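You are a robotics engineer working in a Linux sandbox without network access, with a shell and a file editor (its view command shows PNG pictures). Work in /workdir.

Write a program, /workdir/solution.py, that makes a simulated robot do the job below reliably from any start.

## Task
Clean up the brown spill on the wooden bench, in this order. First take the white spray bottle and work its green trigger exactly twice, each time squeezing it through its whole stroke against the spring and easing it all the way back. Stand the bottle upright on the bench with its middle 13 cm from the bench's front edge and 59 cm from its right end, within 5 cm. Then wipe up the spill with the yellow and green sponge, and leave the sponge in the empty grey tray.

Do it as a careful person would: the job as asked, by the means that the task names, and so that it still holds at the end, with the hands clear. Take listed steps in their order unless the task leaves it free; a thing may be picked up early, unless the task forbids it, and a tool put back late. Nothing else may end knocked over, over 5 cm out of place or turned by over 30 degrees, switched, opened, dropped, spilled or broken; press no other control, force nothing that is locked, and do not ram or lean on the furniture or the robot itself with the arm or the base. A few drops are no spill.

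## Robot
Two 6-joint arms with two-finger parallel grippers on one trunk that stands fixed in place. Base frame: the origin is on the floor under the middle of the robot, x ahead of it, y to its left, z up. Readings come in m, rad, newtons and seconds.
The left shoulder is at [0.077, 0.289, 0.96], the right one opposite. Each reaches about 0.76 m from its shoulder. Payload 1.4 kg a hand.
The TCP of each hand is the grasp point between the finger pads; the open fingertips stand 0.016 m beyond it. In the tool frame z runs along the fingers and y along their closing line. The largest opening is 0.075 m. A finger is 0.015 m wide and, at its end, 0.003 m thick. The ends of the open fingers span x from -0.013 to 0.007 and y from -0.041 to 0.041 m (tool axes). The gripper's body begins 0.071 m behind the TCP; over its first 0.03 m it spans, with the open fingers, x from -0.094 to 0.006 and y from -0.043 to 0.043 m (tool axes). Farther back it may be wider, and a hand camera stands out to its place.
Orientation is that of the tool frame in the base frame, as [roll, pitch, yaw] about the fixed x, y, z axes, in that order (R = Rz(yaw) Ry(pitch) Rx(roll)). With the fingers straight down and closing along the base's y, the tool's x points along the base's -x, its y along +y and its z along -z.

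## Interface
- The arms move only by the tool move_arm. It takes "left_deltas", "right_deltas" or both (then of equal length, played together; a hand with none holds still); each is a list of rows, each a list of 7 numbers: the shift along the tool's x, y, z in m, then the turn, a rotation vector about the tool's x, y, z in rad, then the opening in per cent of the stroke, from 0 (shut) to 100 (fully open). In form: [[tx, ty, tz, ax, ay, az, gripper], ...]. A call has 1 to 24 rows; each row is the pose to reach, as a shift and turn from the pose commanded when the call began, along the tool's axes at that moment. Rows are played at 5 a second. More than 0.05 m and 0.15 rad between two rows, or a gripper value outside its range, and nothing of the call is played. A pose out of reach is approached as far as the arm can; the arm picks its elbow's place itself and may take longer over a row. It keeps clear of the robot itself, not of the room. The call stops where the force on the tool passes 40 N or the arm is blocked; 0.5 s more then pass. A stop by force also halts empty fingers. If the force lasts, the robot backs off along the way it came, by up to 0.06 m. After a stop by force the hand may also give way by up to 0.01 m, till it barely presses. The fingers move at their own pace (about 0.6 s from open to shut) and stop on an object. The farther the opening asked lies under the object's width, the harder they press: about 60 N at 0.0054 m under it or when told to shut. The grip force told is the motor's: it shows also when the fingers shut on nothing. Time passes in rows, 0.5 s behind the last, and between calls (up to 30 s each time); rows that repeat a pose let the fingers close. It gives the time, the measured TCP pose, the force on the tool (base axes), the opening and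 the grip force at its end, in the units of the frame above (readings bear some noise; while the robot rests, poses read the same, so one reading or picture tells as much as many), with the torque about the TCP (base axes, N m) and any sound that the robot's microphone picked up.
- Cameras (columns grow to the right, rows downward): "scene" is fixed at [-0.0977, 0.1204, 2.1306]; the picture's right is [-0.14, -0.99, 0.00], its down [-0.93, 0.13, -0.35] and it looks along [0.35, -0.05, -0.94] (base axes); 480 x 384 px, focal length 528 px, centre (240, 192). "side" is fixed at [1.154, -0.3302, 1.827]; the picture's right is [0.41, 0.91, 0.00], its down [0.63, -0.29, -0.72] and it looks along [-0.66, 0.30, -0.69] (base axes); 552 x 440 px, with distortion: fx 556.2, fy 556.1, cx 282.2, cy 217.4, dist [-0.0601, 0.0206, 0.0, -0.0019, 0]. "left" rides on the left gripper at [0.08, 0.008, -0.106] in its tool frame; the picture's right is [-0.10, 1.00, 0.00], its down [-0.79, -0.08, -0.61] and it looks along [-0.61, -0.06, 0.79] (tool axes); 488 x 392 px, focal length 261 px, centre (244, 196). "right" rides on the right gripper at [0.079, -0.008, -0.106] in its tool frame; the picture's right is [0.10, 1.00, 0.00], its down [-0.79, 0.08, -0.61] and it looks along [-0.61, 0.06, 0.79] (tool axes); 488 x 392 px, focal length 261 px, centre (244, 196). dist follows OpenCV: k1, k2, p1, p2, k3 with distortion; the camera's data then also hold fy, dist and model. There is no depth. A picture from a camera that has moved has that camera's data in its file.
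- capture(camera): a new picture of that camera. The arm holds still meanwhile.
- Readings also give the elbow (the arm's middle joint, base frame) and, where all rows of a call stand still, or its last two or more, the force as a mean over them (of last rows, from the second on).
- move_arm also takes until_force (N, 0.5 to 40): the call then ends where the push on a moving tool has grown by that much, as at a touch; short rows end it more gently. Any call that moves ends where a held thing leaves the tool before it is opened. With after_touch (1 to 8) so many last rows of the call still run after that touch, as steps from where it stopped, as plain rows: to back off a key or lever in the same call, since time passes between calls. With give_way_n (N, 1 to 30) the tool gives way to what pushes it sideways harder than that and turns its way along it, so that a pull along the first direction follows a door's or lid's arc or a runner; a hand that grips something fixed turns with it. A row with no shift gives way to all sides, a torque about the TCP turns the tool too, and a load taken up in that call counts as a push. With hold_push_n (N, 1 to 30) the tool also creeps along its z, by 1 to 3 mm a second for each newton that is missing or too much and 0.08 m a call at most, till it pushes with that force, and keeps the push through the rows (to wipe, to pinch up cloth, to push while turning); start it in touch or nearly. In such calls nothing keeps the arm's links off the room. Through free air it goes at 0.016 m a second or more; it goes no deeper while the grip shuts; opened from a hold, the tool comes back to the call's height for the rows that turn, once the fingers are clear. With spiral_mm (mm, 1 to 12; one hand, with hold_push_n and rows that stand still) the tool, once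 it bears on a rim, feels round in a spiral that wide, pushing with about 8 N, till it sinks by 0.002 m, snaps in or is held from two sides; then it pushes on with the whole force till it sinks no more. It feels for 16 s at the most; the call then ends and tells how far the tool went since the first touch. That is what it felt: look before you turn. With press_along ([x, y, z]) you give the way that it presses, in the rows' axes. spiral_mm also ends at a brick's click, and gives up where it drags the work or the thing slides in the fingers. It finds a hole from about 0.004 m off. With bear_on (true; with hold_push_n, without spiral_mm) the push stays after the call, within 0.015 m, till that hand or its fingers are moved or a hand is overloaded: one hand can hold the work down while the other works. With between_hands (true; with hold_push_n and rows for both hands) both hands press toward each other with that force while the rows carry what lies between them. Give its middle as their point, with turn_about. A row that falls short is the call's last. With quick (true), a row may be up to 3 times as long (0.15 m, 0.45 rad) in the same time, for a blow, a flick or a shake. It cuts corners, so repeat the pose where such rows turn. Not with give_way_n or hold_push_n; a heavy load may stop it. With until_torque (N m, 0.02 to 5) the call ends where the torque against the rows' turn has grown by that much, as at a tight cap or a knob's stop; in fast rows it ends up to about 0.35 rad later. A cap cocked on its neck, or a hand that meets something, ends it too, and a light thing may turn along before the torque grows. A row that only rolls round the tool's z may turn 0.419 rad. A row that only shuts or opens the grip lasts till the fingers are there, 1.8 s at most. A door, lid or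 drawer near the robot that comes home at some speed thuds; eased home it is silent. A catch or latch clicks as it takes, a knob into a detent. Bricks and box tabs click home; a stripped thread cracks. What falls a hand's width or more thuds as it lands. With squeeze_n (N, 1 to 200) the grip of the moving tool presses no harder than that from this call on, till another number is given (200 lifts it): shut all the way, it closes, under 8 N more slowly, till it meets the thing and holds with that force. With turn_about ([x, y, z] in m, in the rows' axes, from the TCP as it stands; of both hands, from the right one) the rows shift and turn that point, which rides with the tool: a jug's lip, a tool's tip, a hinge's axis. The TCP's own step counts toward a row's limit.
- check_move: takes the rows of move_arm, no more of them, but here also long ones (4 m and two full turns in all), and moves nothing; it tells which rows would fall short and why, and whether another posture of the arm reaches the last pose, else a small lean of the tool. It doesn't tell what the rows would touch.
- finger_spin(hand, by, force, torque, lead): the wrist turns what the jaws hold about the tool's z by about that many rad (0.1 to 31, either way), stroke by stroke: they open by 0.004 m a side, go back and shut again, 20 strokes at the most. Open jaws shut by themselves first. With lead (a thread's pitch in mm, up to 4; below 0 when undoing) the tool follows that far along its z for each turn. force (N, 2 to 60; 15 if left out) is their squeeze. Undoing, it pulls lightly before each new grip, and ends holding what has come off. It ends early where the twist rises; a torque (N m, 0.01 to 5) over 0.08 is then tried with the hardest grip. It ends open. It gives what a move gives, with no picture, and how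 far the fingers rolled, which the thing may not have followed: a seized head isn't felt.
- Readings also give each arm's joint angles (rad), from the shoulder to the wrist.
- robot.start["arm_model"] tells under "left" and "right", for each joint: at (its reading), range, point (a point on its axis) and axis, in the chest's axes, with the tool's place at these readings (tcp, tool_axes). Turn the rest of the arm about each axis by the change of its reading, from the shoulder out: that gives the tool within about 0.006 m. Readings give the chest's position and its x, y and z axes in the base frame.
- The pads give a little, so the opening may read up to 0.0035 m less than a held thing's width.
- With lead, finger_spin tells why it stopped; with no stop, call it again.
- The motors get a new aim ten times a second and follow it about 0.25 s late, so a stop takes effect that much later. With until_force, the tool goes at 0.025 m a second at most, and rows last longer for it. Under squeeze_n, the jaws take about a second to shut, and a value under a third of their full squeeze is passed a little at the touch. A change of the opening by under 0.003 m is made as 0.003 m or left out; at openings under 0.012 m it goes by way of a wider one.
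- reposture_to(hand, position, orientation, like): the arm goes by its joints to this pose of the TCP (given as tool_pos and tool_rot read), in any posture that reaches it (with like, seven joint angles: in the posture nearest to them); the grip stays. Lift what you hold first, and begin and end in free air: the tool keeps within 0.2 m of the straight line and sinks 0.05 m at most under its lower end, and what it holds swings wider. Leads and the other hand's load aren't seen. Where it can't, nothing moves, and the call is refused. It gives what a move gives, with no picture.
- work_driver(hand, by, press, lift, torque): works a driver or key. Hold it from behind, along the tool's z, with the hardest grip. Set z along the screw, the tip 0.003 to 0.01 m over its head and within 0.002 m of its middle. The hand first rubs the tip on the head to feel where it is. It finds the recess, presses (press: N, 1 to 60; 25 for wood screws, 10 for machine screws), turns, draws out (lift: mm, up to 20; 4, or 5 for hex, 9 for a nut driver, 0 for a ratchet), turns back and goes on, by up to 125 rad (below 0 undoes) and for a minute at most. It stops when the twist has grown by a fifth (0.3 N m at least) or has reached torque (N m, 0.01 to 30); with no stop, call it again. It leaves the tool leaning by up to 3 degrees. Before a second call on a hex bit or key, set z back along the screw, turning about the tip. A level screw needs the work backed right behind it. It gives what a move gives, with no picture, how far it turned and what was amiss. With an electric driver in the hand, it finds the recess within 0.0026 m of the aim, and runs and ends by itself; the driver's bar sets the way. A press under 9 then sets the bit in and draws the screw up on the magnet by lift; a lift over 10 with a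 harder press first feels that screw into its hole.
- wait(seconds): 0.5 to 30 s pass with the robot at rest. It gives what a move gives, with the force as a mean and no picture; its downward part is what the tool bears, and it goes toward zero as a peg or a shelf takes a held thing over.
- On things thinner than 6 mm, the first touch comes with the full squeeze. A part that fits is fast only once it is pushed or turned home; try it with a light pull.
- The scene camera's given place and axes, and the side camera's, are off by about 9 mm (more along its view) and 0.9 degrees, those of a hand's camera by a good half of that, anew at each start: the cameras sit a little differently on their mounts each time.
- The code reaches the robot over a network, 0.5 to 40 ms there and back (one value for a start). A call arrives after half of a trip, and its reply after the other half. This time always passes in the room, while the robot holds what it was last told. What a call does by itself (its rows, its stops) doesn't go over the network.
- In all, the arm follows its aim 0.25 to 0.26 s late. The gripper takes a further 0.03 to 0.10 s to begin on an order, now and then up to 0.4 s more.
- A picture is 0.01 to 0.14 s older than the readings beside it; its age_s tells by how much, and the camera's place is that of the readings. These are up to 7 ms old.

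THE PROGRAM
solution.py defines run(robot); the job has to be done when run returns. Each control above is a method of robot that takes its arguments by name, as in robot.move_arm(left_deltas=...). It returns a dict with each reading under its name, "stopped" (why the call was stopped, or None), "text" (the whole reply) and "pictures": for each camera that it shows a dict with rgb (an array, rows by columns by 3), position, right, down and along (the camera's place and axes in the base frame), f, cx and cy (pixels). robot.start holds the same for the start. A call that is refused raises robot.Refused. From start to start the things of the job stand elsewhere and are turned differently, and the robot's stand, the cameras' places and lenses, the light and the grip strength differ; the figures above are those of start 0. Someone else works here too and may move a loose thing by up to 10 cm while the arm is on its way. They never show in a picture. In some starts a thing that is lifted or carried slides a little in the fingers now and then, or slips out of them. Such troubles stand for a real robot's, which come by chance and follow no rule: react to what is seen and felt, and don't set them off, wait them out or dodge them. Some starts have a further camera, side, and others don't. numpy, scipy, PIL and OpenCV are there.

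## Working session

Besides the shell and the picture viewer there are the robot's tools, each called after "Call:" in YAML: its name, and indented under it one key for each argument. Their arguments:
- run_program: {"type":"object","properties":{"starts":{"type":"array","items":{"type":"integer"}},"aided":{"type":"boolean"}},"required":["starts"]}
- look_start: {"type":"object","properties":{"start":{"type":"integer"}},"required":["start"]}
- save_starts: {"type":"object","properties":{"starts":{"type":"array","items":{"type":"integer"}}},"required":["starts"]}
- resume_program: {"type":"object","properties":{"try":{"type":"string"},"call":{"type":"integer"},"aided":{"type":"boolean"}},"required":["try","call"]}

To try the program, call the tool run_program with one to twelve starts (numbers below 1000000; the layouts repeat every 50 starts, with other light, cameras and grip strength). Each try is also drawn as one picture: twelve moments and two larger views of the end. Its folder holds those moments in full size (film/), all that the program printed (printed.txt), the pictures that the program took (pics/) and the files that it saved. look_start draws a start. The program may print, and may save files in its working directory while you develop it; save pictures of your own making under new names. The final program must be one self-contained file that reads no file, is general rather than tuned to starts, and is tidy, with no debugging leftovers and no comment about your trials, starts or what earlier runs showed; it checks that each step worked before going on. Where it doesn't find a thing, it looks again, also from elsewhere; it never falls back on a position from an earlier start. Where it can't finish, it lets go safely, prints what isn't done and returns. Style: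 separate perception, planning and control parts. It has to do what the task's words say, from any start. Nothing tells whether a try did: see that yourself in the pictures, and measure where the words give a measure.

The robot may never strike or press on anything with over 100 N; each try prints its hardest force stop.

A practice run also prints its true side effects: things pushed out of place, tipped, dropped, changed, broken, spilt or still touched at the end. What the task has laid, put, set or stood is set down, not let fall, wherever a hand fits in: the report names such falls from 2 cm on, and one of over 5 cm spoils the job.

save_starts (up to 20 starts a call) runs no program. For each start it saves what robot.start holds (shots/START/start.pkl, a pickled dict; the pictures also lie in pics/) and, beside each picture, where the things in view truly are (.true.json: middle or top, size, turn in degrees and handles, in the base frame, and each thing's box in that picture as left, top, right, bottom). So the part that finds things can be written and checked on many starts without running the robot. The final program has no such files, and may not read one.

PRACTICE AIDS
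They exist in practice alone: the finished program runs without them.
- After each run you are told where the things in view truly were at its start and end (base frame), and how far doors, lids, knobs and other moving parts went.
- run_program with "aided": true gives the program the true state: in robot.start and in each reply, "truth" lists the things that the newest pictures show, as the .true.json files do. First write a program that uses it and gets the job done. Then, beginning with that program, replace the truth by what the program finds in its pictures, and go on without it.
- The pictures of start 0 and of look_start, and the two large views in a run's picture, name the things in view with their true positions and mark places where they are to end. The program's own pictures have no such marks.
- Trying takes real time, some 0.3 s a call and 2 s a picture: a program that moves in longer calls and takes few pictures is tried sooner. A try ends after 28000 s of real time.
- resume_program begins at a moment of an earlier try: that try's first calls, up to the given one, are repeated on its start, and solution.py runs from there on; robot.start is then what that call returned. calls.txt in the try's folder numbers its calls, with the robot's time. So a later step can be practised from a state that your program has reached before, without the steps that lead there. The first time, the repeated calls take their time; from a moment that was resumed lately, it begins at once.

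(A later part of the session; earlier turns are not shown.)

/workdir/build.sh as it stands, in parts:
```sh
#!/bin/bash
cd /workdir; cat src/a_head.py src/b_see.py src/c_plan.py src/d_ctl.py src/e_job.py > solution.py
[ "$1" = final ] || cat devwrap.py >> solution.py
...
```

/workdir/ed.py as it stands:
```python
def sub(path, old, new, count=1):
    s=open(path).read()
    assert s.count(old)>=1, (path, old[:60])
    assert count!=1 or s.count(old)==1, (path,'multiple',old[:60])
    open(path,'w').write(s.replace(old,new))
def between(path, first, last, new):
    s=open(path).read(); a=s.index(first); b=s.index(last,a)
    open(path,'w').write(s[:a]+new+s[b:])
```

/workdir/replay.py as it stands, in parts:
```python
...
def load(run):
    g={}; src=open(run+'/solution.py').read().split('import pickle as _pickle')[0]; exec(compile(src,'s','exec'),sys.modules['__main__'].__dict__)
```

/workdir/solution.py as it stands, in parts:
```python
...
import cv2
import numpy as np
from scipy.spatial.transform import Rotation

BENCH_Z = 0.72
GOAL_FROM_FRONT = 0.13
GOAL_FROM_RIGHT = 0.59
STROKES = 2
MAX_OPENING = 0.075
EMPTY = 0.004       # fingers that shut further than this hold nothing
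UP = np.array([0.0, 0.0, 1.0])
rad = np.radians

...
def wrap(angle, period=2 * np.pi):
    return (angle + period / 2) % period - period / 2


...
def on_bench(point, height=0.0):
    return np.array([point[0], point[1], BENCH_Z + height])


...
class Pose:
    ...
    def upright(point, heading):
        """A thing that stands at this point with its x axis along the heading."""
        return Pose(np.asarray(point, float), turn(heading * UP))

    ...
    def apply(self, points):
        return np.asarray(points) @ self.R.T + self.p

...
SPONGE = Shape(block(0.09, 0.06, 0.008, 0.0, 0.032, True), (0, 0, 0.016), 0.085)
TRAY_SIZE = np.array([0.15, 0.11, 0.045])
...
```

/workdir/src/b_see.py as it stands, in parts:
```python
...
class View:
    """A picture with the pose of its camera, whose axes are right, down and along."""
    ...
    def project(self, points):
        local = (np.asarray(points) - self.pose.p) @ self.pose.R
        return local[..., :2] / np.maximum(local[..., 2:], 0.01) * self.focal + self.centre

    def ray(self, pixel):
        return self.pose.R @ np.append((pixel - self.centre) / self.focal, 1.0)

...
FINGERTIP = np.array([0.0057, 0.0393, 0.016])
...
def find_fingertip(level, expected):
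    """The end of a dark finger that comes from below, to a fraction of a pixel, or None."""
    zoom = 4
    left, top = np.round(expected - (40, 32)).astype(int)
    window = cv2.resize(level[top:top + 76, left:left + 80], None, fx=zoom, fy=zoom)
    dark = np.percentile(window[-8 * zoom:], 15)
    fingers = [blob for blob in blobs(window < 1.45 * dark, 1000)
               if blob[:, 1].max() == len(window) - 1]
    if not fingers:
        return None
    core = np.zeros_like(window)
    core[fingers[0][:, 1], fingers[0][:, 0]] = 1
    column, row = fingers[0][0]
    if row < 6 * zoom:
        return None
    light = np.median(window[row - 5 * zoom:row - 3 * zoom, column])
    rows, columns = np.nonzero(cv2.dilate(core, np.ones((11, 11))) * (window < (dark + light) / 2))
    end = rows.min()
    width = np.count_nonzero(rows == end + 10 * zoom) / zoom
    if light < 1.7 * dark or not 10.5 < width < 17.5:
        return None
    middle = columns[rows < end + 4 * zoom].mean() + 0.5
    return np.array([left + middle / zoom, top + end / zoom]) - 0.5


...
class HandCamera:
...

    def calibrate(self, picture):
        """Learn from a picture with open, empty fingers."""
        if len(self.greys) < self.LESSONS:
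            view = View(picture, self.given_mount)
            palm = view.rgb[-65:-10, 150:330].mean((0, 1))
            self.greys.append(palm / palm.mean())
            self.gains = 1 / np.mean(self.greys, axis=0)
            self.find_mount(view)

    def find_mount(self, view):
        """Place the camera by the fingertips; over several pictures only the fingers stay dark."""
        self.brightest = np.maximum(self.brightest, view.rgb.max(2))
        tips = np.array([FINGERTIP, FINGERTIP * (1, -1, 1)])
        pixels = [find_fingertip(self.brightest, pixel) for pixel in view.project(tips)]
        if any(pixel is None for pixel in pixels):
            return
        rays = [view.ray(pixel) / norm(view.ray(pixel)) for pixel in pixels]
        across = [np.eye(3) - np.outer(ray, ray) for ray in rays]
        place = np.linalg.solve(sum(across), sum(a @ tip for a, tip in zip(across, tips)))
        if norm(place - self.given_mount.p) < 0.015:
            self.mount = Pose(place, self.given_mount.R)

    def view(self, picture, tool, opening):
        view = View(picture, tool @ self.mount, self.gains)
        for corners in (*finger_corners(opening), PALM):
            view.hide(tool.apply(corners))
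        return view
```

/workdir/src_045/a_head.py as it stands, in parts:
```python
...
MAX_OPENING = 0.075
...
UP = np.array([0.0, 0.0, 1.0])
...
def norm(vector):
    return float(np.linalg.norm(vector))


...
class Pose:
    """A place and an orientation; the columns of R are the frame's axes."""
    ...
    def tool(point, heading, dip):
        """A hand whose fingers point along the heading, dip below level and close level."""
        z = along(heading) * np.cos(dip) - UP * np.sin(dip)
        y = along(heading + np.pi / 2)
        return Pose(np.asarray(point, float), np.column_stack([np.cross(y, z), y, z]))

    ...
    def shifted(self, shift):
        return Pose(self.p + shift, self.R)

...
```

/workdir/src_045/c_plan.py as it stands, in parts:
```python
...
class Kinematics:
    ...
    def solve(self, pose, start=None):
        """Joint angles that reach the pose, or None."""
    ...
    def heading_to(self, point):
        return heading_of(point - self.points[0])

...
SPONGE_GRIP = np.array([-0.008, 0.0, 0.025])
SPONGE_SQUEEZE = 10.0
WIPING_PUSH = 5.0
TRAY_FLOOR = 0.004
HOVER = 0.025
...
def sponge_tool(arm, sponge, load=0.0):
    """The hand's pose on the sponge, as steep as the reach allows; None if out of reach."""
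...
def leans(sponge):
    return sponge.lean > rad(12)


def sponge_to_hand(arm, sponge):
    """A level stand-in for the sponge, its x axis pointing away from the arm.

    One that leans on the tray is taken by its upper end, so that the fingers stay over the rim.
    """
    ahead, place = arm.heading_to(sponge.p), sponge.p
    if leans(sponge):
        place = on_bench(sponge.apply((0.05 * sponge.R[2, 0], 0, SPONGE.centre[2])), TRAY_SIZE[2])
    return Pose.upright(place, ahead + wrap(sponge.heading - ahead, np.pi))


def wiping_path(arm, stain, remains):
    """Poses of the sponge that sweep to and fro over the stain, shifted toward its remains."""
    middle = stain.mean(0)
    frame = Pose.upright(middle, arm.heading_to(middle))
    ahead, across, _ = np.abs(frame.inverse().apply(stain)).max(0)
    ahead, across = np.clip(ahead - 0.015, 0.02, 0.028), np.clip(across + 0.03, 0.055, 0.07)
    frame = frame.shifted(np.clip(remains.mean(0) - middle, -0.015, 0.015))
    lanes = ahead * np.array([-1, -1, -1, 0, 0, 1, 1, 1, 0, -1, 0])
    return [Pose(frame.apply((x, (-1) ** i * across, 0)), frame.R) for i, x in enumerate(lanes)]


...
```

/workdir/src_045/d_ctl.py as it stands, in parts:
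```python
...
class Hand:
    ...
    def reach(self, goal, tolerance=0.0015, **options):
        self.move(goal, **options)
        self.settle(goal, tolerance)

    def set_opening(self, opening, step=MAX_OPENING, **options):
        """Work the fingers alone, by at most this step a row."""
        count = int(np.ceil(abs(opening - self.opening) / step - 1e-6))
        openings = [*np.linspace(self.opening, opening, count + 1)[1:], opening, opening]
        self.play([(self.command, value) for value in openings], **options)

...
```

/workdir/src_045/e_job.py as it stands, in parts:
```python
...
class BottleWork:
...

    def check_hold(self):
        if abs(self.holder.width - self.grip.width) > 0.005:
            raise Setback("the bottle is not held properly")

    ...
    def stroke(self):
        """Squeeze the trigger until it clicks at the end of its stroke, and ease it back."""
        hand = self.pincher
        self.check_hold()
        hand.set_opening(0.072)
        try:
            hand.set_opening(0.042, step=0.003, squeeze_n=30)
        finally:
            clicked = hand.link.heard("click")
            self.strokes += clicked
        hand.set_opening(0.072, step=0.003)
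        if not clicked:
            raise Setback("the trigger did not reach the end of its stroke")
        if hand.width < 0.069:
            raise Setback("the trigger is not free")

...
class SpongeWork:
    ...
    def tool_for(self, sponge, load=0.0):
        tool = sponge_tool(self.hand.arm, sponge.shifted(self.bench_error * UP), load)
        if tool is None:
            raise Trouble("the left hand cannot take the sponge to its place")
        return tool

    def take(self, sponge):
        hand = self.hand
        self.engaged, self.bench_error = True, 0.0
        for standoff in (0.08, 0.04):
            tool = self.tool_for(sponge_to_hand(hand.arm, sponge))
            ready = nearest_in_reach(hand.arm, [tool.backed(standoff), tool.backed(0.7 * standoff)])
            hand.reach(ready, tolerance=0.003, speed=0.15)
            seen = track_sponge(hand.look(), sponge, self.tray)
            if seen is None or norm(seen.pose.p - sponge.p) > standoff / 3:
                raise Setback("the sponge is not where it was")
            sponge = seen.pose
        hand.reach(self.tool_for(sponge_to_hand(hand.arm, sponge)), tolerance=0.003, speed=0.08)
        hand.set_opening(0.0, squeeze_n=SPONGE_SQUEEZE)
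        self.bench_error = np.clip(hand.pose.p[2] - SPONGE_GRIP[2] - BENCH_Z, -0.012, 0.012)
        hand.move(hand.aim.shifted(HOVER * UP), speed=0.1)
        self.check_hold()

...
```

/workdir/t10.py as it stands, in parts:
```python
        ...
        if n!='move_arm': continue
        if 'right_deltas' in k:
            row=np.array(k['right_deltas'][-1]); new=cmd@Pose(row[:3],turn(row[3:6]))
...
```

```bash
cd /workdir; python - <<'E'
from ed import *
sub('src/b_see.py','not 10.5 < width < 17.5','not 9 < width < 21')
sub('src/b_see.py','np.percentile(window[-8 * zoom:], 15)','np.percentile(window[-8 * zoom:], 12)')
between('src/b_see.py','    def calibrate(self, picture):','    def view(self, picture, tool, opening):','''    def calibrate(self, picture):
        """Learn from the first pictures with open, empty fingers, and on until they are found."""
        if len(self.greys) < self.LESSONS or self.mount is self.given_mount:
            view = View(picture, self.given_mount)
            palm = view.rgb[-65:-10, 150:330].mean((0, 1))
            self.greys.append(palm / palm.mean())
            self.gains = 1 / np.mean(self.greys, axis=0)
            self.mount = self.find_mount(view) or self.given_mount

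    def find_mount(self, view):
        """Place the camera by the fingertips; over several pictures only the fingers stay dark."""
        self.brightest = np.maximum(self.brightest, view.rgb.max(2))
        tips = np.array([FINGERTIP, FINGERTIP * (1, -1, 1)])
        pixels = [find_fingertip(self.brightest, pixel) for pixel in view.project(tips)]
        if any(pixel is None for pixel in pixels):
            return None
        rays = [view.ray(pixel) / norm(view.ray(pixel)) for pixel in pixels]
        across = [np.eye(3) - np.outer(ray, ray) for ray in rays]
        place = np.linalg.solve(sum(across), sum(a @ tip for a, tip in zip(across, tips)))
        miss = norm(across[0] @ (tips[0] - place))
        plausible = miss < 0.0012 and norm(place - self.given_mount.p) < 0.025
        return Pose(place, self.given_mount.R) if plausible else None

''')
sub('src/e_job.py','hand.set_opening(0.042, step=0.003, squeeze_n=30)','hand.set_opening(0.036, step=0.003, squeeze_n=30)')
sub('src/e_job.py','''        hand.reach(self.tool_for(sponge_to_hand(hand.arm, sponge)), tolerance=0.003, speed=0.08)
        hand.set_opening(0.0, squeeze_n=SPONGE_SQUEEZE)
        self.bench_error''','''        self.close_on(self.tool_for(sponge_to_hand(hand.arm, sponge)))
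        self.bench_error''')
sub('src/e_job.py','''    def check_hold(self):
        if not self.holding:''','''    def close_on(self, tool):
        """Grip the sponge, and again a little lower if the fingers pinch only its top."""
        hand = self.hand
        for depth in (0.0, 0.004, 0.008):
            if depth:
                hand.set_opening(MAX_OPENING, step=0.006)
            hand.reach(tool.shifted(-depth * UP), tolerance=0.003, speed=0.08)
            hand.set_opening(0.0, squeeze_n=SPONGE_SQUEEZE)
            if hand.width > SPONGE_WELL_HELD:
                return

    def check_hold(self):
        if not self.holding:''')
sub('src/c_plan.py','SPONGE_SQUEEZE = 10.0\n','SPONGE_SQUEEZE = 10.0\nSPONGE_WELL_HELD = 0.034    # its least width under that squeeze\n')
E
python t50.py; ./build.sh; cat > t52.py <<'E'
import pickle,sys,numpy as np
W=[]
for run in sys.argv[1:]:
    log=pickle.load(open(run+'/log.pkl','rb'))
    s=[(r['left_gripper_width'],round(r['left_finger_force']),str(r.get('heard'))) for n,k,r in log if k.get('squeeze_n')==30]
    g=[r['left_gripper_width'] for n,k,r in log if k.get('squeeze_n')==10]
    W+=[x[0] for x in s]
    if len(s)!=2 or len(g)!=1 or any(abs(x[0]-0.0526)>0.003 or x[2]!='click' for x in s) or min(g)<0.037: print(run,s,g)
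print(np.percentile(W,[0,5,50,95,100]))
E
python t52.py runs/03[25678]_* runs/045_*
```

```text
023_start21 left [[-7.5, -6.3, 15.8, 0.2], [-3.3, -3.7, 8.8, 0.4], [-2.5, -3.3, 7.8, 0.2]] old [-2.6 -3.3  7.8  0.3]
026_start21 left [[-7.5, -6.3, 15.8, 0.2], [-3.1, -3.6, 8.5, 0.4], [-2.5, -3.3, 7.8, 0.3]] old [-2.5 -3.3  7.7  0.3]
028_start47 left [[-15.0, -6.6, 20.3, 5.4], [4.3, 1.8, -0.4, 0.0], [4.3, 1.8, -0.4, 0.0]] old [ 4.3  1.8 -0.4  0. ]
032_start102 left [[-17.4, -7.9, 29.0, 1.2], [0.2, 3.6, 2.2, 0.1], [0.2, 3.6, 2.2, 0.1]] old [0.2 3.6 2.2 0.1]
035_start117 left [[-18.2, -8.8, 25.6, 0.2], [-4.7, 0.5, 2.6, 0.2], [-4.7, 0.5, 2.6, 0.2]] old [-4.7  0.5  2.6  0.2]
035_start121 left [[-15.5, -7.4, 20.1, 4.2], [-5.3, -3.3, 10.0, 0.8], [-4.5, -3.0, 9.5, 0.3]] old [-4.5 -3.   9.5  0.3]
256 fail old 6 new 0 diff [0.0137 0.0033 0.0015 0.0091] [0.0879 0.0266 0.0838 0.0602] resid [0.1463 0.383  0.658  0.7318]
runs/035_start112 [(0.052, 29, 'click'), (0.0516, 29, 'click')] [0.0442, 0.041, 0.0416, 0.0412, 0.0388, 0.0388, 0.0418, 0.0396]
runs/035_start118 [(0.0523, 28, 'click'), (0.0519, 28, 'click')] [0.0331]
runs/037_start138 [(0.0528, 30, 'click'), (0.052, 29, 'click')] [0.0365]
runs/037_start140 [(0.0529, 29, 'click'), (0.0526, 30, 'click')] [0.0356]
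runs/045_start218 [(0.0425, 8, 'click'), (0.043, 8, 'click')] [0.0331, 0.0058, 0.0324, 0.0187, 0.0175, 0.0276, 0.0331]
[0.0425   0.0513   0.0522   0.052985 0.0534  ]
```

Call:
run_program:
  starts: [218,268,219,220,221,222,223,224,225,226,227,228]

```text
start 218: the program ran to its end; ended at 253 s after 131 calls; force stops 0; side effects: none; picture: runs/046_start218/film.png
truly, at the start (base frame, m): spray bottle trigger middle [0.501, -0.095, 0.945], turned to -0.0 degrees (shut 0.0, open 20.0); spray bottle middle [0.464, -0.097, 0.855], turned -178.0 degrees; bench front strip top [0.55, 0.05, 0.72], turned -90.0 degrees; sponge middle [0.466, 0.101, 0.736]; fittings tray middle [0.552, 0.406, 0.742], turned 124.0 degrees
truly, at the end (base frame, m): spray bottle trigger middle [0.567, -0.273, 0.945], turned to -0.0 degrees (shut 0.0, open 20.0); spray bottle middle [0.53, -0.273, 0.855], turned -179.0 degrees; bench front strip top [0.55, 0.05, 0.72], turned -90.0 degrees; sponge middle [0.554, 0.408, 0.74]; fittings tray middle [0.552, 0.406, 0.742], turned 124.0 degrees
truly, parts that move: spray bottle trigger turns from 0 (shut) to 20 (open) degrees: -0 at the start, -0 to 20 on the way, -0 at the end; screwdriver reverse button slides from 0 (shut) to 3 (open) mm: -0 at the start, -0 to -0 on the way, -0 at the end; screwdriver forward button slides from 0 (shut) to 3 (open) mm: -0 at the start, -0 to -0 on the way, -0 at the end; screwdriver bit holder turns from 0 (shut) to 360 (open) degrees: 0 at the start, 0 to 0 on the way, 0 at the end
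The job is done.

start 268: the program ran to its end; ended at 246 s after 127 calls; force stops 0; side effects: none; picture: runs/046_start268/film.png
truly, at the start (base frame, m): spray bottle trigger middle [0.501, -0.095, 0.945], turned to -0.0 degrees (shut 0.0, open 20.0); spray bottle middle [0.464, -0.097, 0.855], turned -178.0 degrees; bench front strip top [0.55, 0.05, 0.72], turned -90.0 degrees; sponge middle [0.466, 0.101, 0.736]; fittings tray middle [0.552, 0.406, 0.742], turned 124.0 degrees
truly, at the end (base frame, m): spray bottle trigger middle [0.567, -0.275, 0.945], turned to -0.0 degrees (shut 0.0, open 20.0); spray bottle middle [0.53, -0.276, 0.855], turned -179.0 degrees; bench front strip top [0.55, 0.05, 0.72], turned -90.0 degrees; sponge middle [0.555, 0.408, 0.74]; fittings tray middle [0.552, 0.406, 0.742], turned 124.0 degrees
truly, parts that move: spray bottle trigger turns from 0 (shut) to 20 (open) degrees: -0 at the start, -0 to 20 on the way, -0 at the end; screwdriver reverse button slides from 0 (shut) to 3 (open) mm: -0 at the start, -0 to -0 on the way, -0 at the end; screwdriver forward button slides from 0 (shut) to 3 (open) mm: -0 at the start, -0 to -0 on the way, -0 at the end; screwdriver bit holder turns from 0 (shut) to 360 (open) degrees: 0 at the start, 0 to 0 on the way, 0 at the end
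The job is done.

start 219: the program ran to its end; ended at 292 s after 156 calls; force stops 0; side effects: none; picture: runs/046_start219/film.png
truly, at the start (base frame, m): spray bottle trigger middle [0.488, -0.186, 0.945], turned to -0.0 degrees (shut 0.0, open 20.0); spray bottle middle [0.476, -0.151, 0.855], turned 109.0 degrees; bench front strip top [0.45, 0.05, 0.72], turned -90.0 degrees; sponge middle [0.397, 0.123, 0.736]; fittings tray middle [0.409, 0.302, 0.742], turned -117.0 degrees
truly, at the end (base frame, m): spray bottle trigger middle [0.465, -0.257, 0.945], turned to -0.0 degrees (shut 0.0, open 20.0); spray bottle middle [0.429, -0.252, 0.855], turned 171.0 degrees; bench front strip top [0.45, 0.05, 0.72], turned -90.0 degrees; sponge middle [0.405, 0.303, 0.74]; fittings tray middle [0.409, 0.302, 0.742], turned -117.0 degrees
truly, parts that move: spray bottle trigger turns from 0 (shut) to 20 (open) degrees: -0 at the start, -0 to 20 on the way, -0 at the end; screwdriver reverse button slides from 0 (shut) to 3 (open) mm: -0 at the start, -0 to -0 on the way, -0 at the end; screwdriver forward button slides from 0 (shut) to 3 (open) mm: -0 at the start, -0 to -0 on the way, -0 at the end; screwdriver bit holder turns from 0 (shut) to 360 (open) degrees: 0 at the start, 0 to 0 on the way, 0 at the end
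The job is done.

start 220: the program ran to its end; ended at 286 s after 153 calls; force stops 0; side effects: none; picture: runs/046_start220/film.png
truly, at the start (base frame, m): spray bottle trigger middle [0.394, -0.078, 0.945], turned to -0.0 degrees (shut 0.0, open 20.0); spray bottle middle [0.426, -0.096, 0.855], turned -30.0 degrees; bench front strip top [0.45, 0.1, 0.72], turned -90.0 degrees; sponge middle [0.482, 0.171, 0.736]; fittings tray middle [0.482, 0.412, 0.742], turned 101.0 degrees; screwdriver battery middle [0.671, 0.36, 0.741], turned 8.0 degrees
truly, at the end (base frame, m): spray bottle trigger middle [0.481, -0.22, 0.945], turned to -0.0 degrees (shut 0.0, open 20.0); spray bottle middle [0.445, -0.214, 0.855], turned 170.0 degrees; bench front strip top [0.45, 0.1, 0.72], turned -90.0 degrees; sponge middle [0.488, 0.415, 0.74]; fittings tray middle [0.482, 0.412, 0.742], turned 101.0 degrees
truly, parts that move: spray bottle trigger turns from 0 (shut) to 20 (open) degrees: -0 at the start, -0 to 20 on the way, -0 at the end; screwdriver reverse button slides from 0 (shut) to 3 (open) mm: -0 at the start, -0 to -0 on the way, -0 at the end; screwdriver forward button slides from 0 (shut) to 3 (open) mm: -0 at the start, -0 to -0 on the way, -0 at the end; screwdriver bit holder turns from 0 (shut) to 360 (open) degrees: 0 at the start, 0 to 0 on the way, 0 at the end
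The job is done.

start 221: the program ran to its end; ended at 254 s after 136 calls; force stops 0; side effects: none; picture: runs/046_start221/film.png
truly, at the start (base frame, m): spray bottle trigger middle [0.535, -0.171, 0.945], turned to -0.0 degrees (shut 0.0, open 20.0); spray bottle middle [0.5, -0.183, 0.855], turned -160.0 degrees; bench front strip top [0.5, 0.0, 0.72], turned -90.0 degrees; sponge middle [0.565, 0.078, 0.736]; fittings tray middle [0.514, 0.271, 0.742], turned -18.0 degrees
truly, at the end (base frame, m): spray bottle trigger middle [0.523, -0.314, 0.945], turned to -0.0 degrees (shut 0.0, open 20.0); spray bottle middle [0.488, -0.302, 0.855], turned 161.0 degrees; bench front strip top [0.5, 0.0, 0.72], turned -90.0 degrees; sponge middle [0.504, 0.278, 0.74]; fittings tray middle [0.502, 0.274, 0.742], turned -17.0 degrees
truly, parts that move: spray bottle trigger turns from 0 (shut) to 20 (open) degrees: -0 at the start, -0 to 20 on the way, -0 at the end; screwdriver reverse button slides from 0 (shut) to 3 (open) mm: -0 at the start, -0 to -0 on the way, -0 at the end; screwdriver forward button slides from 0 (shut) to 3 (open) mm: -0 at the start, -0 to -0 on the way, -0 at the end; screwdriver bit holder turns from 0 (shut) to 360 (open) degrees: 0 at the start, 0 to 0 on the way, 0 at the end
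The job is done.

start 222: the program ran to its end; ended at 283 s after 149 calls; force stops 0; side effects: none; picture: runs/046_start222/film.png
truly, at the start (base frame, m): spray bottle trigger middle [0.534, -0.201, 0.945], turned to -0.0 degrees (shut 0.0, open 20.0); spray bottle middle [0.533, -0.165, 0.855], turned 92.0 degrees; bench front strip top [0.5, 0.05, 0.72], turned -90.0 degrees; sponge middle [0.474, 0.161, 0.736]; fittings tray middle [0.487, 0.384, 0.742], turned -59.0 degrees
truly, at the end (base frame, m): spray bottle trigger middle [0.523, -0.268, 0.945], turned to -0.0 degrees (shut 0.0, open 20.0); spray bottle middle [0.487, -0.262, 0.855], turned 170.0 degrees; bench front strip top [0.5, 0.05, 0.72], turned -90.0 degrees; sponge middle [0.488, 0.386, 0.74]; fittings tray middle [0.487, 0.384, 0.742], turned -59.0 degrees
truly, parts that move: spray bottle trigger turns from 0 (shut) to 20 (open) degrees: -0 at the start, -0 to 20 on the way, -0 at the end; screwdriver reverse button slides from 0 (shut) to 3 (open) mm: -0 at the start, -0 to -0 on the way, -0 at the end; screwdriver forward button slides from 0 (shut) to 3 (open) mm: -0 at the start, -0 to -0 on the way, -0 at the end; screwdriver bit holder turns from 0 (shut) to 360 (open) degrees: 0 at the start, 0 to 0 on the way, 0 at the end
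The job is done.

start 223: the program ran to its end; ended at 482 s after 246 calls; force stops 0; side effects: sponge was laid on the spill, not wiped over it; picture: runs/046_start223/film.png
truly, at the start (base frame, m): spray bottle trigger middle [0.41, -0.185, 0.945], turned to -0.0 degrees (shut 0.0, open 20.0); spray bottle middle [0.406, -0.149, 0.855], turned 96.0 degrees; bench front strip top [0.45, 0.05, 0.72], turned -90.0 degrees; sponge middle [0.451, 0.133, 0.736]; fittings tray middle [0.42, 0.297, 0.742], turned -2.0 degrees
truly, at the end (base frame, m): spray bottle trigger middle [0.47, -0.253, 0.945], turned to -0.0 degrees (shut 0.0, open 20.0); spray bottle middle [0.434, -0.246, 0.855], turned 170.0 degrees; bench front strip top [0.45, 0.05, 0.72], turned -90.0 degrees; sponge middle [0.451, 0.133, 0.736]; fittings tray middle [0.42, 0.297, 0.742], turned -2.0 degrees; screwdriver battery middle [0.671, 0.31, 0.741], turned 8.0 degrees; cordless screwdriver middle [0.661, 0.386, 0.741], turned 8.0 degrees; padded batten middle [0.75, 0.045, 0.743], turned -91.0 degrees
truly, parts that move: spray bottle trigger turns from 0 (shut) to 20 (open) degrees: -0 at the start, -0 to 20 on the way, -0 at the end; screwdriver reverse button slides from 0 (shut) to 3 (open) mm: -0 at the start, -0 to -0 on the way, -0 at the end; screwdriver forward button slides from 0 (shut) to 3 (open) mm: -0 at the start, -0 to -0 on the way, -0 at the end; screwdriver bit holder turns from 0 (shut) to 360 (open) degrees: 0 at the start, 0 to 0 on the way, 0 at the end
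Setback: the sponge is not where it was.
Setback: the sponge is not where it was.
Setback: the sponge is not where it was.
Setback: the sponge is not where it was.
Setback: the sponge is not where it was.
Setback: the sponge is not where it was.
Setback: the sponge is not where it was.
Setback: the sponge is not where it was.
Giving up: there were too many setbacks. Not done: wiping up the spill, leaving the sponge in the tray.

start 224: the program ran to its end; ended at 328 s after 174 calls; force stops 0; side effects: none; picture: runs/046_start224/film.png
truly, at the start (base frame, m): spray bottle trigger middle [0.485, -0.094, 0.945], turned to -0.0 degrees (shut 0.0, open 20.0); spray bottle middle [0.522, -0.091, 0.855], turned 4.0 degrees; bench front strip top [0.55, 0.1, 0.72], turned -90.0 degrees; sponge middle [0.595, 0.202, 0.736]; fittings tray middle [0.54, 0.403, 0.742], turned 139.0 degrees
truly, at the end (base frame, m): spray bottle trigger middle [0.579, -0.2, 0.945], turned to -0.0 degrees (shut 0.0, open 20.0); spray bottle middle [0.543, -0.207, 0.855], turned -169.0 degrees; bench front strip top [0.55, 0.1, 0.72], turned -90.0 degrees; sponge middle [0.542, 0.413, 0.74]; fittings tray middle [0.536, 0.405, 0.742], turned 138.0 degrees
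truly, parts that move: spray bottle trigger turns from 0 (shut) to 20 (open) degrees: -0 at the start, -0 to 20 on the way, -0 at the end; screwdriver reverse button slides from 0 (shut) to 3 (open) mm: -0 at the start, -0 to -0 on the way, -0 at the end; screwdriver forward button slides from 0 (shut) to 3 (open) mm: -0 at the start, -0 to -0 on the way, -0 at the end; screwdriver bit holder turns from 0 (shut) to 360 (open) degrees: 0 at the start, 0 to 0 on the way, 0 at the end
The job is done.

start 225: the program ran to its end; ended at 279 s after 147 calls; force stops 0; side effects: none; picture: runs/046_start225/film.png
truly, at the start (base frame, m): spray bottle trigger middle [0.571, -0.155, 0.945], turned to -0.0 degrees (shut 0.0, open 20.0); spray bottle middle [0.58, -0.191, 0.855], turned -75.0 degrees; bench front strip top [0.55, 0.0, 0.72], turned -90.0 degrees; sponge middle [0.551, 0.094, 0.736]; fittings tray middle [0.574, 0.363, 0.742], turned -88.0 degrees
truly, at the end (base frame, m): spray bottle trigger middle [0.567, -0.319, 0.945], turned to -0.0 degrees (shut 0.0, open 20.0); spray bottle middle [0.531, -0.313, 0.855], turned 171.0 degrees; bench front strip top [0.55, 0.0, 0.72], turned -90.0 degrees; sponge middle [0.575, 0.365, 0.74]; fittings tray middle [0.574, 0.363, 0.742], turned -88.0 degrees
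truly, parts that move: spray bottle trigger turns from 0 (shut) to 20 (open) degrees: -0 at the start, -0 to 20 on the way, -0 at the end; screwdriver reverse button slides from 0 (shut) to 3 (open) mm: -0 at the start, -0 to -0 on the way, -0 at the end; screwdriver forward button slides from 0 (shut) to 3 (open) mm: -0 at the start, -0 to -0 on the way, -0 at the end; screwdriver bit holder turns from 0 (shut) to 360 (open) degrees: 0 at the start, 0 to 0 on the way, 0 at the end
The job is done.

start 226: the program ran to its end; ended at 294 s after 153 calls; force stops 0; side effects: none; picture: runs/046_start226/film.png
truly, at the start (base frame, m): spray bottle trigger middle [0.449, -0.174, 0.945], turned to -0.0 degrees (shut 0.0, open 20.0); spray bottle middle [0.431, -0.142, 0.855], turned 120.0 degrees; bench front strip top [0.5, 0.05, 0.72], turned -90.0 degrees; sponge middle [0.505, 0.147, 0.736]; fittings tray middle [0.44, 0.387, 0.742], turned 35.0 degrees
truly, at the end (base frame, m): spray bottle trigger middle [0.527, -0.266, 0.945], turned to -0.0 degrees (shut 0.0, open 20.0); spray bottle middle [0.49, -0.26, 0.855], turned 170.0 degrees; bench front strip top [0.5, 0.05, 0.72], turned -90.0 degrees; sponge middle [0.439, 0.388, 0.74]; fittings tray middle [0.44, 0.387, 0.742], turned 35.0 degrees
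truly, parts that move: spray bottle trigger turns from 0 (shut) to 20 (open) degrees: -0 at the start, -0 to 20 on the way, -0 at the end; screwdriver reverse button slides from 0 (shut) to 3 (open) mm: -0 at the start, -0 to -0 on the way, -0 at the end; screwdriver forward button slides from 0 (shut) to 3 (open) mm: -0 at the start, -0 to -0 on the way, -0 at the end; screwdriver bit holder turns from 0 (shut) to 360 (open) degrees: 0 at the start, 0 to 0 on the way, 0 at the end
The job is done.

start 227: the program ran to its end; ended at 193 s after 103 calls; force stops 0; side effects: spray tipped; spray on the floor; sponge was laid on the spill, not wiped over it; picture: runs/046_start227/film.png
truly, at the start (base frame, m): spray bottle trigger middle [0.525, -0.134, 0.945], turned to -0.0 degrees (shut 0.0, open 20.0); spray bottle middle [0.494, -0.114, 0.855], turned 147.0 degrees; bench front strip top [0.5, 0.05, 0.72], turned -90.0 degrees; sponge middle [0.543, 0.146, 0.736]; fittings tray middle [0.468, 0.328, 0.742], turned -165.0 degrees
truly, at the end (base frame, m): spray bottle trigger middle [0.505, -0.133, 0.025], turned to -0.0 degrees (shut 0.0, open 20.0); spray bottle middle [0.408, -0.121, 0.027], turned -119.0 degrees; bench front strip top [0.5, 0.05, 0.72], turned -90.0 degrees; sponge middle [0.543, 0.146, 0.736]; fittings tray middle [0.468, 0.328, 0.742], turned -165.0 degrees
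truly, parts that move: spray bottle trigger turns from 0 (shut) to 20 (open) degrees: -0 at the start, -0 to 20 on the way, -0 at the end
   #STOP 32
Setback: stopped in row 6 (right hand): the held thing left the tool.
   #STOP 85
Setback: stopped in row 20 (right hand): the held thing left the tool.
   # 86 heard: thud, thud
Giving up: the standing bottle was not found. Not done: standing the bottle at its place, wiping up the spill, leaving the sponge in the tray.

start 228: the program ran to its end; ended at 314 s after 166 calls; force stops 0; side effects: none; picture: runs/046_start228/film.png
truly, at the start (base frame, m): spray bottle trigger middle [0.426, -0.051, 0.945], turned to -0.0 degrees (shut 0.0, open 20.0); spray bottle middle [0.451, -0.077, 0.855], turned -47.0 degrees; bench front strip top [0.5, 0.1, 0.72], turned -90.0 degrees; sponge middle [0.43, 0.193, 0.736]; fittings tray middle [0.553, 0.449, 0.742], turned -130.0 degrees
truly, at the end (base frame, m): spray bottle trigger middle [0.524, -0.208, 0.945], turned to -0.0 degrees (shut 0.0, open 20.0); spray bottle middle [0.487, -0.208, 0.855], turned -180.0 degrees; bench front strip top [0.5, 0.1, 0.72], turned -90.0 degrees; sponge middle [0.557, 0.446, 0.74]; fittings tray middle [0.553, 0.449, 0.742], turned -130.0 degrees
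truly, parts that move: spray bottle trigger turns from 0 (shut) to 20 (open) degrees: -0 at the start, -0 to 20 on the way, -0 at the end; screwdriver reverse button slides from 0 (shut) to 3 (open) mm: -0 at the start, -0 to -0 on the way, -0 at the end; screwdriver forward button slides from 0 (shut) to 3 (open) mm: -0 at the start, -0 to -0 on the way, -0 at the end; screwdriver bit holder turns from 0 (shut) to 360 (open) degrees: 0 at the start, 0 to 0 on the way, 0 at the end
   #STOP 53
Setback: stopped in row 6 (right hand): the held thing left the tool.
The job is done.
```

```bash
cd /workdir; python nv.py runs/046_start223 v/a.png 3 0.8 112 140; python lg.py runs/046_start227 82 88 r
```

```text
113 find_tray [0.422 0.298 0.742] h=88 lean=0.5 o=0.98 e=183.4
115 find_sponge [0.445 0.134 0.746] h=65 lean=2.0 o=0.95 e=59.5
117 find_sponge [0.446 0.131 0.744] h=65 lean=2.0 o=0.97 e=66.5
121 track_sponge [0.443 0.123 0.742] h=66 lean=2.0 o=0.96 e=59.6
126 track_sponge [0.451 0.136 0.739] h=65 lean=1.9 o=0.97 e=65.4
131 find_tray [0.42  0.294 0.745] h=87 lean=0.7 o=0.99 e=176.8
133 find_tray [0.422 0.297 0.742] h=88 lean=0.5 o=0.98 e=183.4
135 find_sponge [0.445 0.134 0.746] h=65 lean=2.1 o=0.96 e=59.7
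137 find_sponge [0.446 0.131 0.743] h=65 lean=1.9 o=0.97 e=66.4
82 move l5 |[ 0.475 -0.173  0.992] h75 d39 w=0.0238 ff=60 F=[ 0  0 -8]
83 move l24 |[ 0.475 -0.173  0.992] h75 d39 w=0.0238 ff=60 F=[ 0  0 -7]
84 move l4 |[ 0.475 -0.173  0.991] h75 d39 w=0.0238 ff=60 F=[ 0  0 -7]
85 move r24 |[ 0.504 -0.213  1.051] h31 d31 w=0.0 ff=44 F=[ 0 -1 -1] STOP stopped in row 20 (right hand): the held thing left the tool
86 move r17 |[ 0.504 -0.213  1.051] h31 d31 w=0.0751 ff=0 F=[0 0 0] heard thud, thud
87 move r7 |[ 0.442 -0.25   1.052] h31 d31 w=0.0751 ff=0 F=[4 1 2]
88 move r11 |[ 0.368 -0.175  1.107] h20 d54 w=0.0751 ff=0 F=[-3 -3 -4]
```

View /workdir/v/a.png

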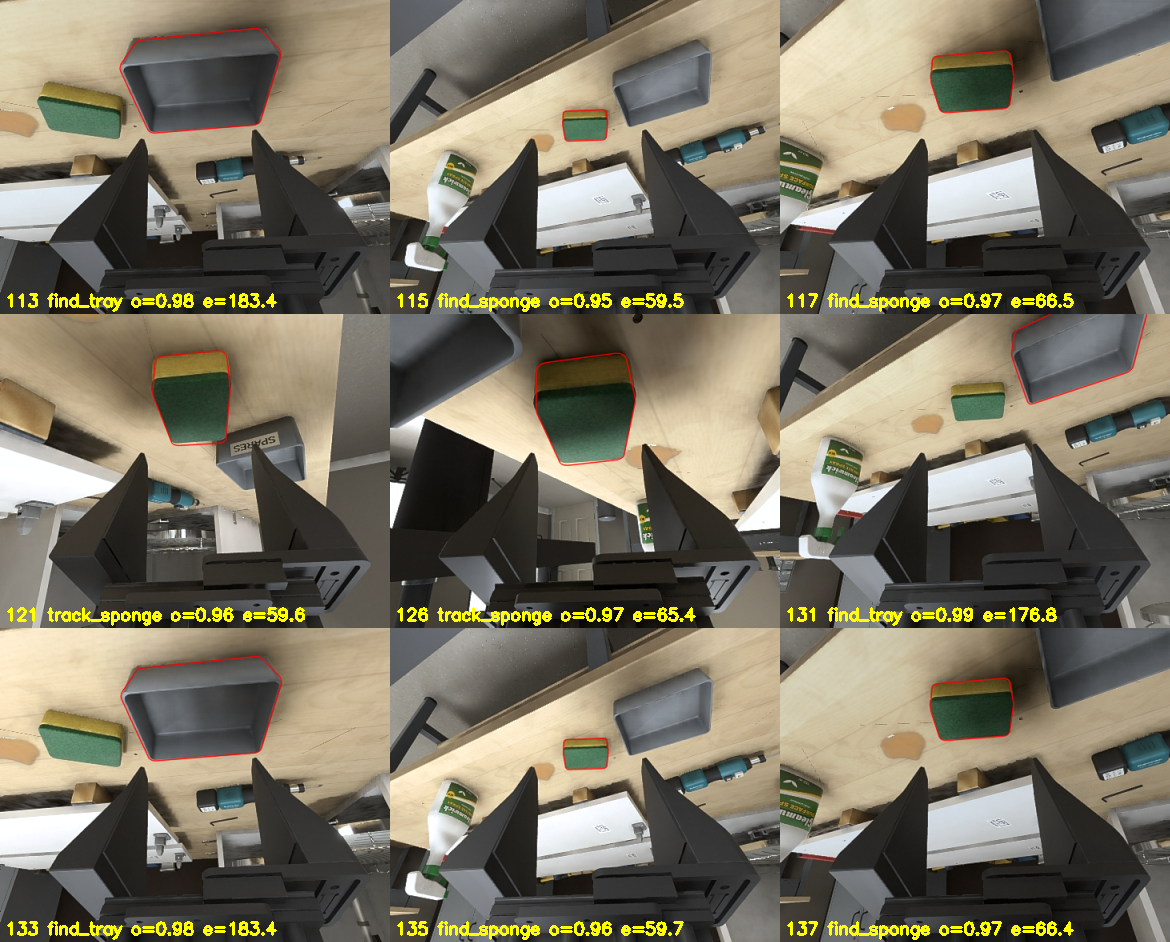

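```bash
cd /workdir; python - <<'E'
from ed import *
between('src/c_plan.py','def sponge_to_hand(arm, sponge):','def wiping_path','''def sponge_to_hand(sponge, heading):
    """A level stand-in for the sponge, with its x axis toward this heading rather than against it.

    One that leans on the tray is taken by its upper end, so that the fingers stay over the rim.
    """
    place = sponge.p
    if leans(sponge):
        place = on_bench(sponge.apply((0.05 * sponge.R[2, 0], 0, SPONGE.centre[2])), TRAY_SIZE[2])
    return Pose.upright(place, heading + wrap(sponge.heading - heading, np.pi))


def sponge_approach(arm, sponge):
    """The heading at which to take the sponge: away from the arm, unless that is out of reach."""
    away = sponge_to_hand(sponge, arm.heading_to(sponge.p)).heading
    return away if sponge_tool(arm, sponge_to_hand(sponge, away)) else away + np.pi


''')
sub('src/e_job.py','''        self.engaged, self.bench_error = True, 0.0
        for standoff in (0.08, 0.04):
            tool = self.tool_for(sponge_to_hand(hand.arm, sponge))''','''        self.engaged, self.bench_error = True, 0.0
        heading = sponge_approach(hand.arm, sponge)
        for standoff in (0.08, 0.04):
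            tool = self.tool_for(sponge_to_hand(sponge, heading))''')
sub('src/e_job.py','self.close_on(self.tool_for(sponge_to_hand(hand.arm, sponge)))','self.close_on(self.tool_for(sponge_to_hand(sponge, heading)))')
import pickle
log=pickle.load(open('runs/046_start227/log.pkl','rb'))
open('solution.py','w').write('''
import numpy as np
ROWS=%r
def tell(tag,r):
    for t in r.get('truth') or []:
        if t['name']=='spray bottle': print(tag,t['centre'],'yaw',t['yaw'],'tilt',t['tilt'],'foot',t['foot_top_z'],r.get('right_tool_pos'),r.get('stopped'))
def run(robot):
    tell('start',robot.capture(camera='scene'))
    tell('move',robot.move_arm(right_deltas=ROWS))
    for i in range(3): tell('cap',robot.capture(camera='scene')); robot.wait(seconds=0.5)
'''%log[85][1]['right_deltas'])
E
```

```text
(no output)
```

Call:
resume_program:
  try: "046_start227"
  call: 84
  aided: true

```text
start 227: the program ran to its end; ended at 163 s after 8 calls; force stops 0; side effects: spray is still touched; sponge was laid on the spill, not wiped over it; picture: runs/047_start227/film.png
truly, at the start (base frame, m): spray bottle trigger middle [0.525, -0.134, 0.945], turned to -0.0 degrees (shut 0.0, open 20.0); spray bottle middle [0.494, -0.114, 0.855], turned 147.0 degrees; bench front strip top [0.5, 0.05, 0.72], turned -90.0 degrees; sponge middle [0.543, 0.146, 0.736]; fittings tray middle [0.468, 0.328, 0.742], turned -165.0 degrees
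truly, at the end (base frame, m): spray bottle trigger middle [0.514, -0.202, 0.946], turned to -0.0 degrees (shut 0.0, open 20.0); spray bottle middle [0.484, -0.221, 0.855], turned -148.0 degrees; bench front strip top [0.5, 0.05, 0.72], turned -90.0 degrees; sponge middle [0.543, 0.146, 0.736]; fittings tray middle [0.468, 0.328, 0.742], turned -165.0 degrees; left door panel middle [0.796, -0.225, 0.78], turned 1.0 degrees; padded batten middle [0.8, -0.315, 0.743], turned -89.0 degrees
truly, parts that move: spray bottle trigger turns from 0 (shut) to 20 (open) degrees: -0 at the start, -0 to 20 on the way, -0 at the end
start [0.472, -0.177, 0.871] yaw -105.0 tilt 0 foot [0.736, 1.007] None None
move [0.484, -0.221, 0.855] yaw -148.0 tilt 1 foot [0.72, 0.991] [0.488, -0.2179, 0.981] None
cap [0.484, -0.221, 0.855] yaw -148.0 tilt 1 foot [0.72, 0.991] None None
cap [0.484, -0.221, 0.855] yaw -148.0 tilt 1 foot [0.72, 0.991] None None
cap [0.484, -0.221, 0.855] yaw -148.0 tilt 1 foot [0.72, 0.991] None None
```

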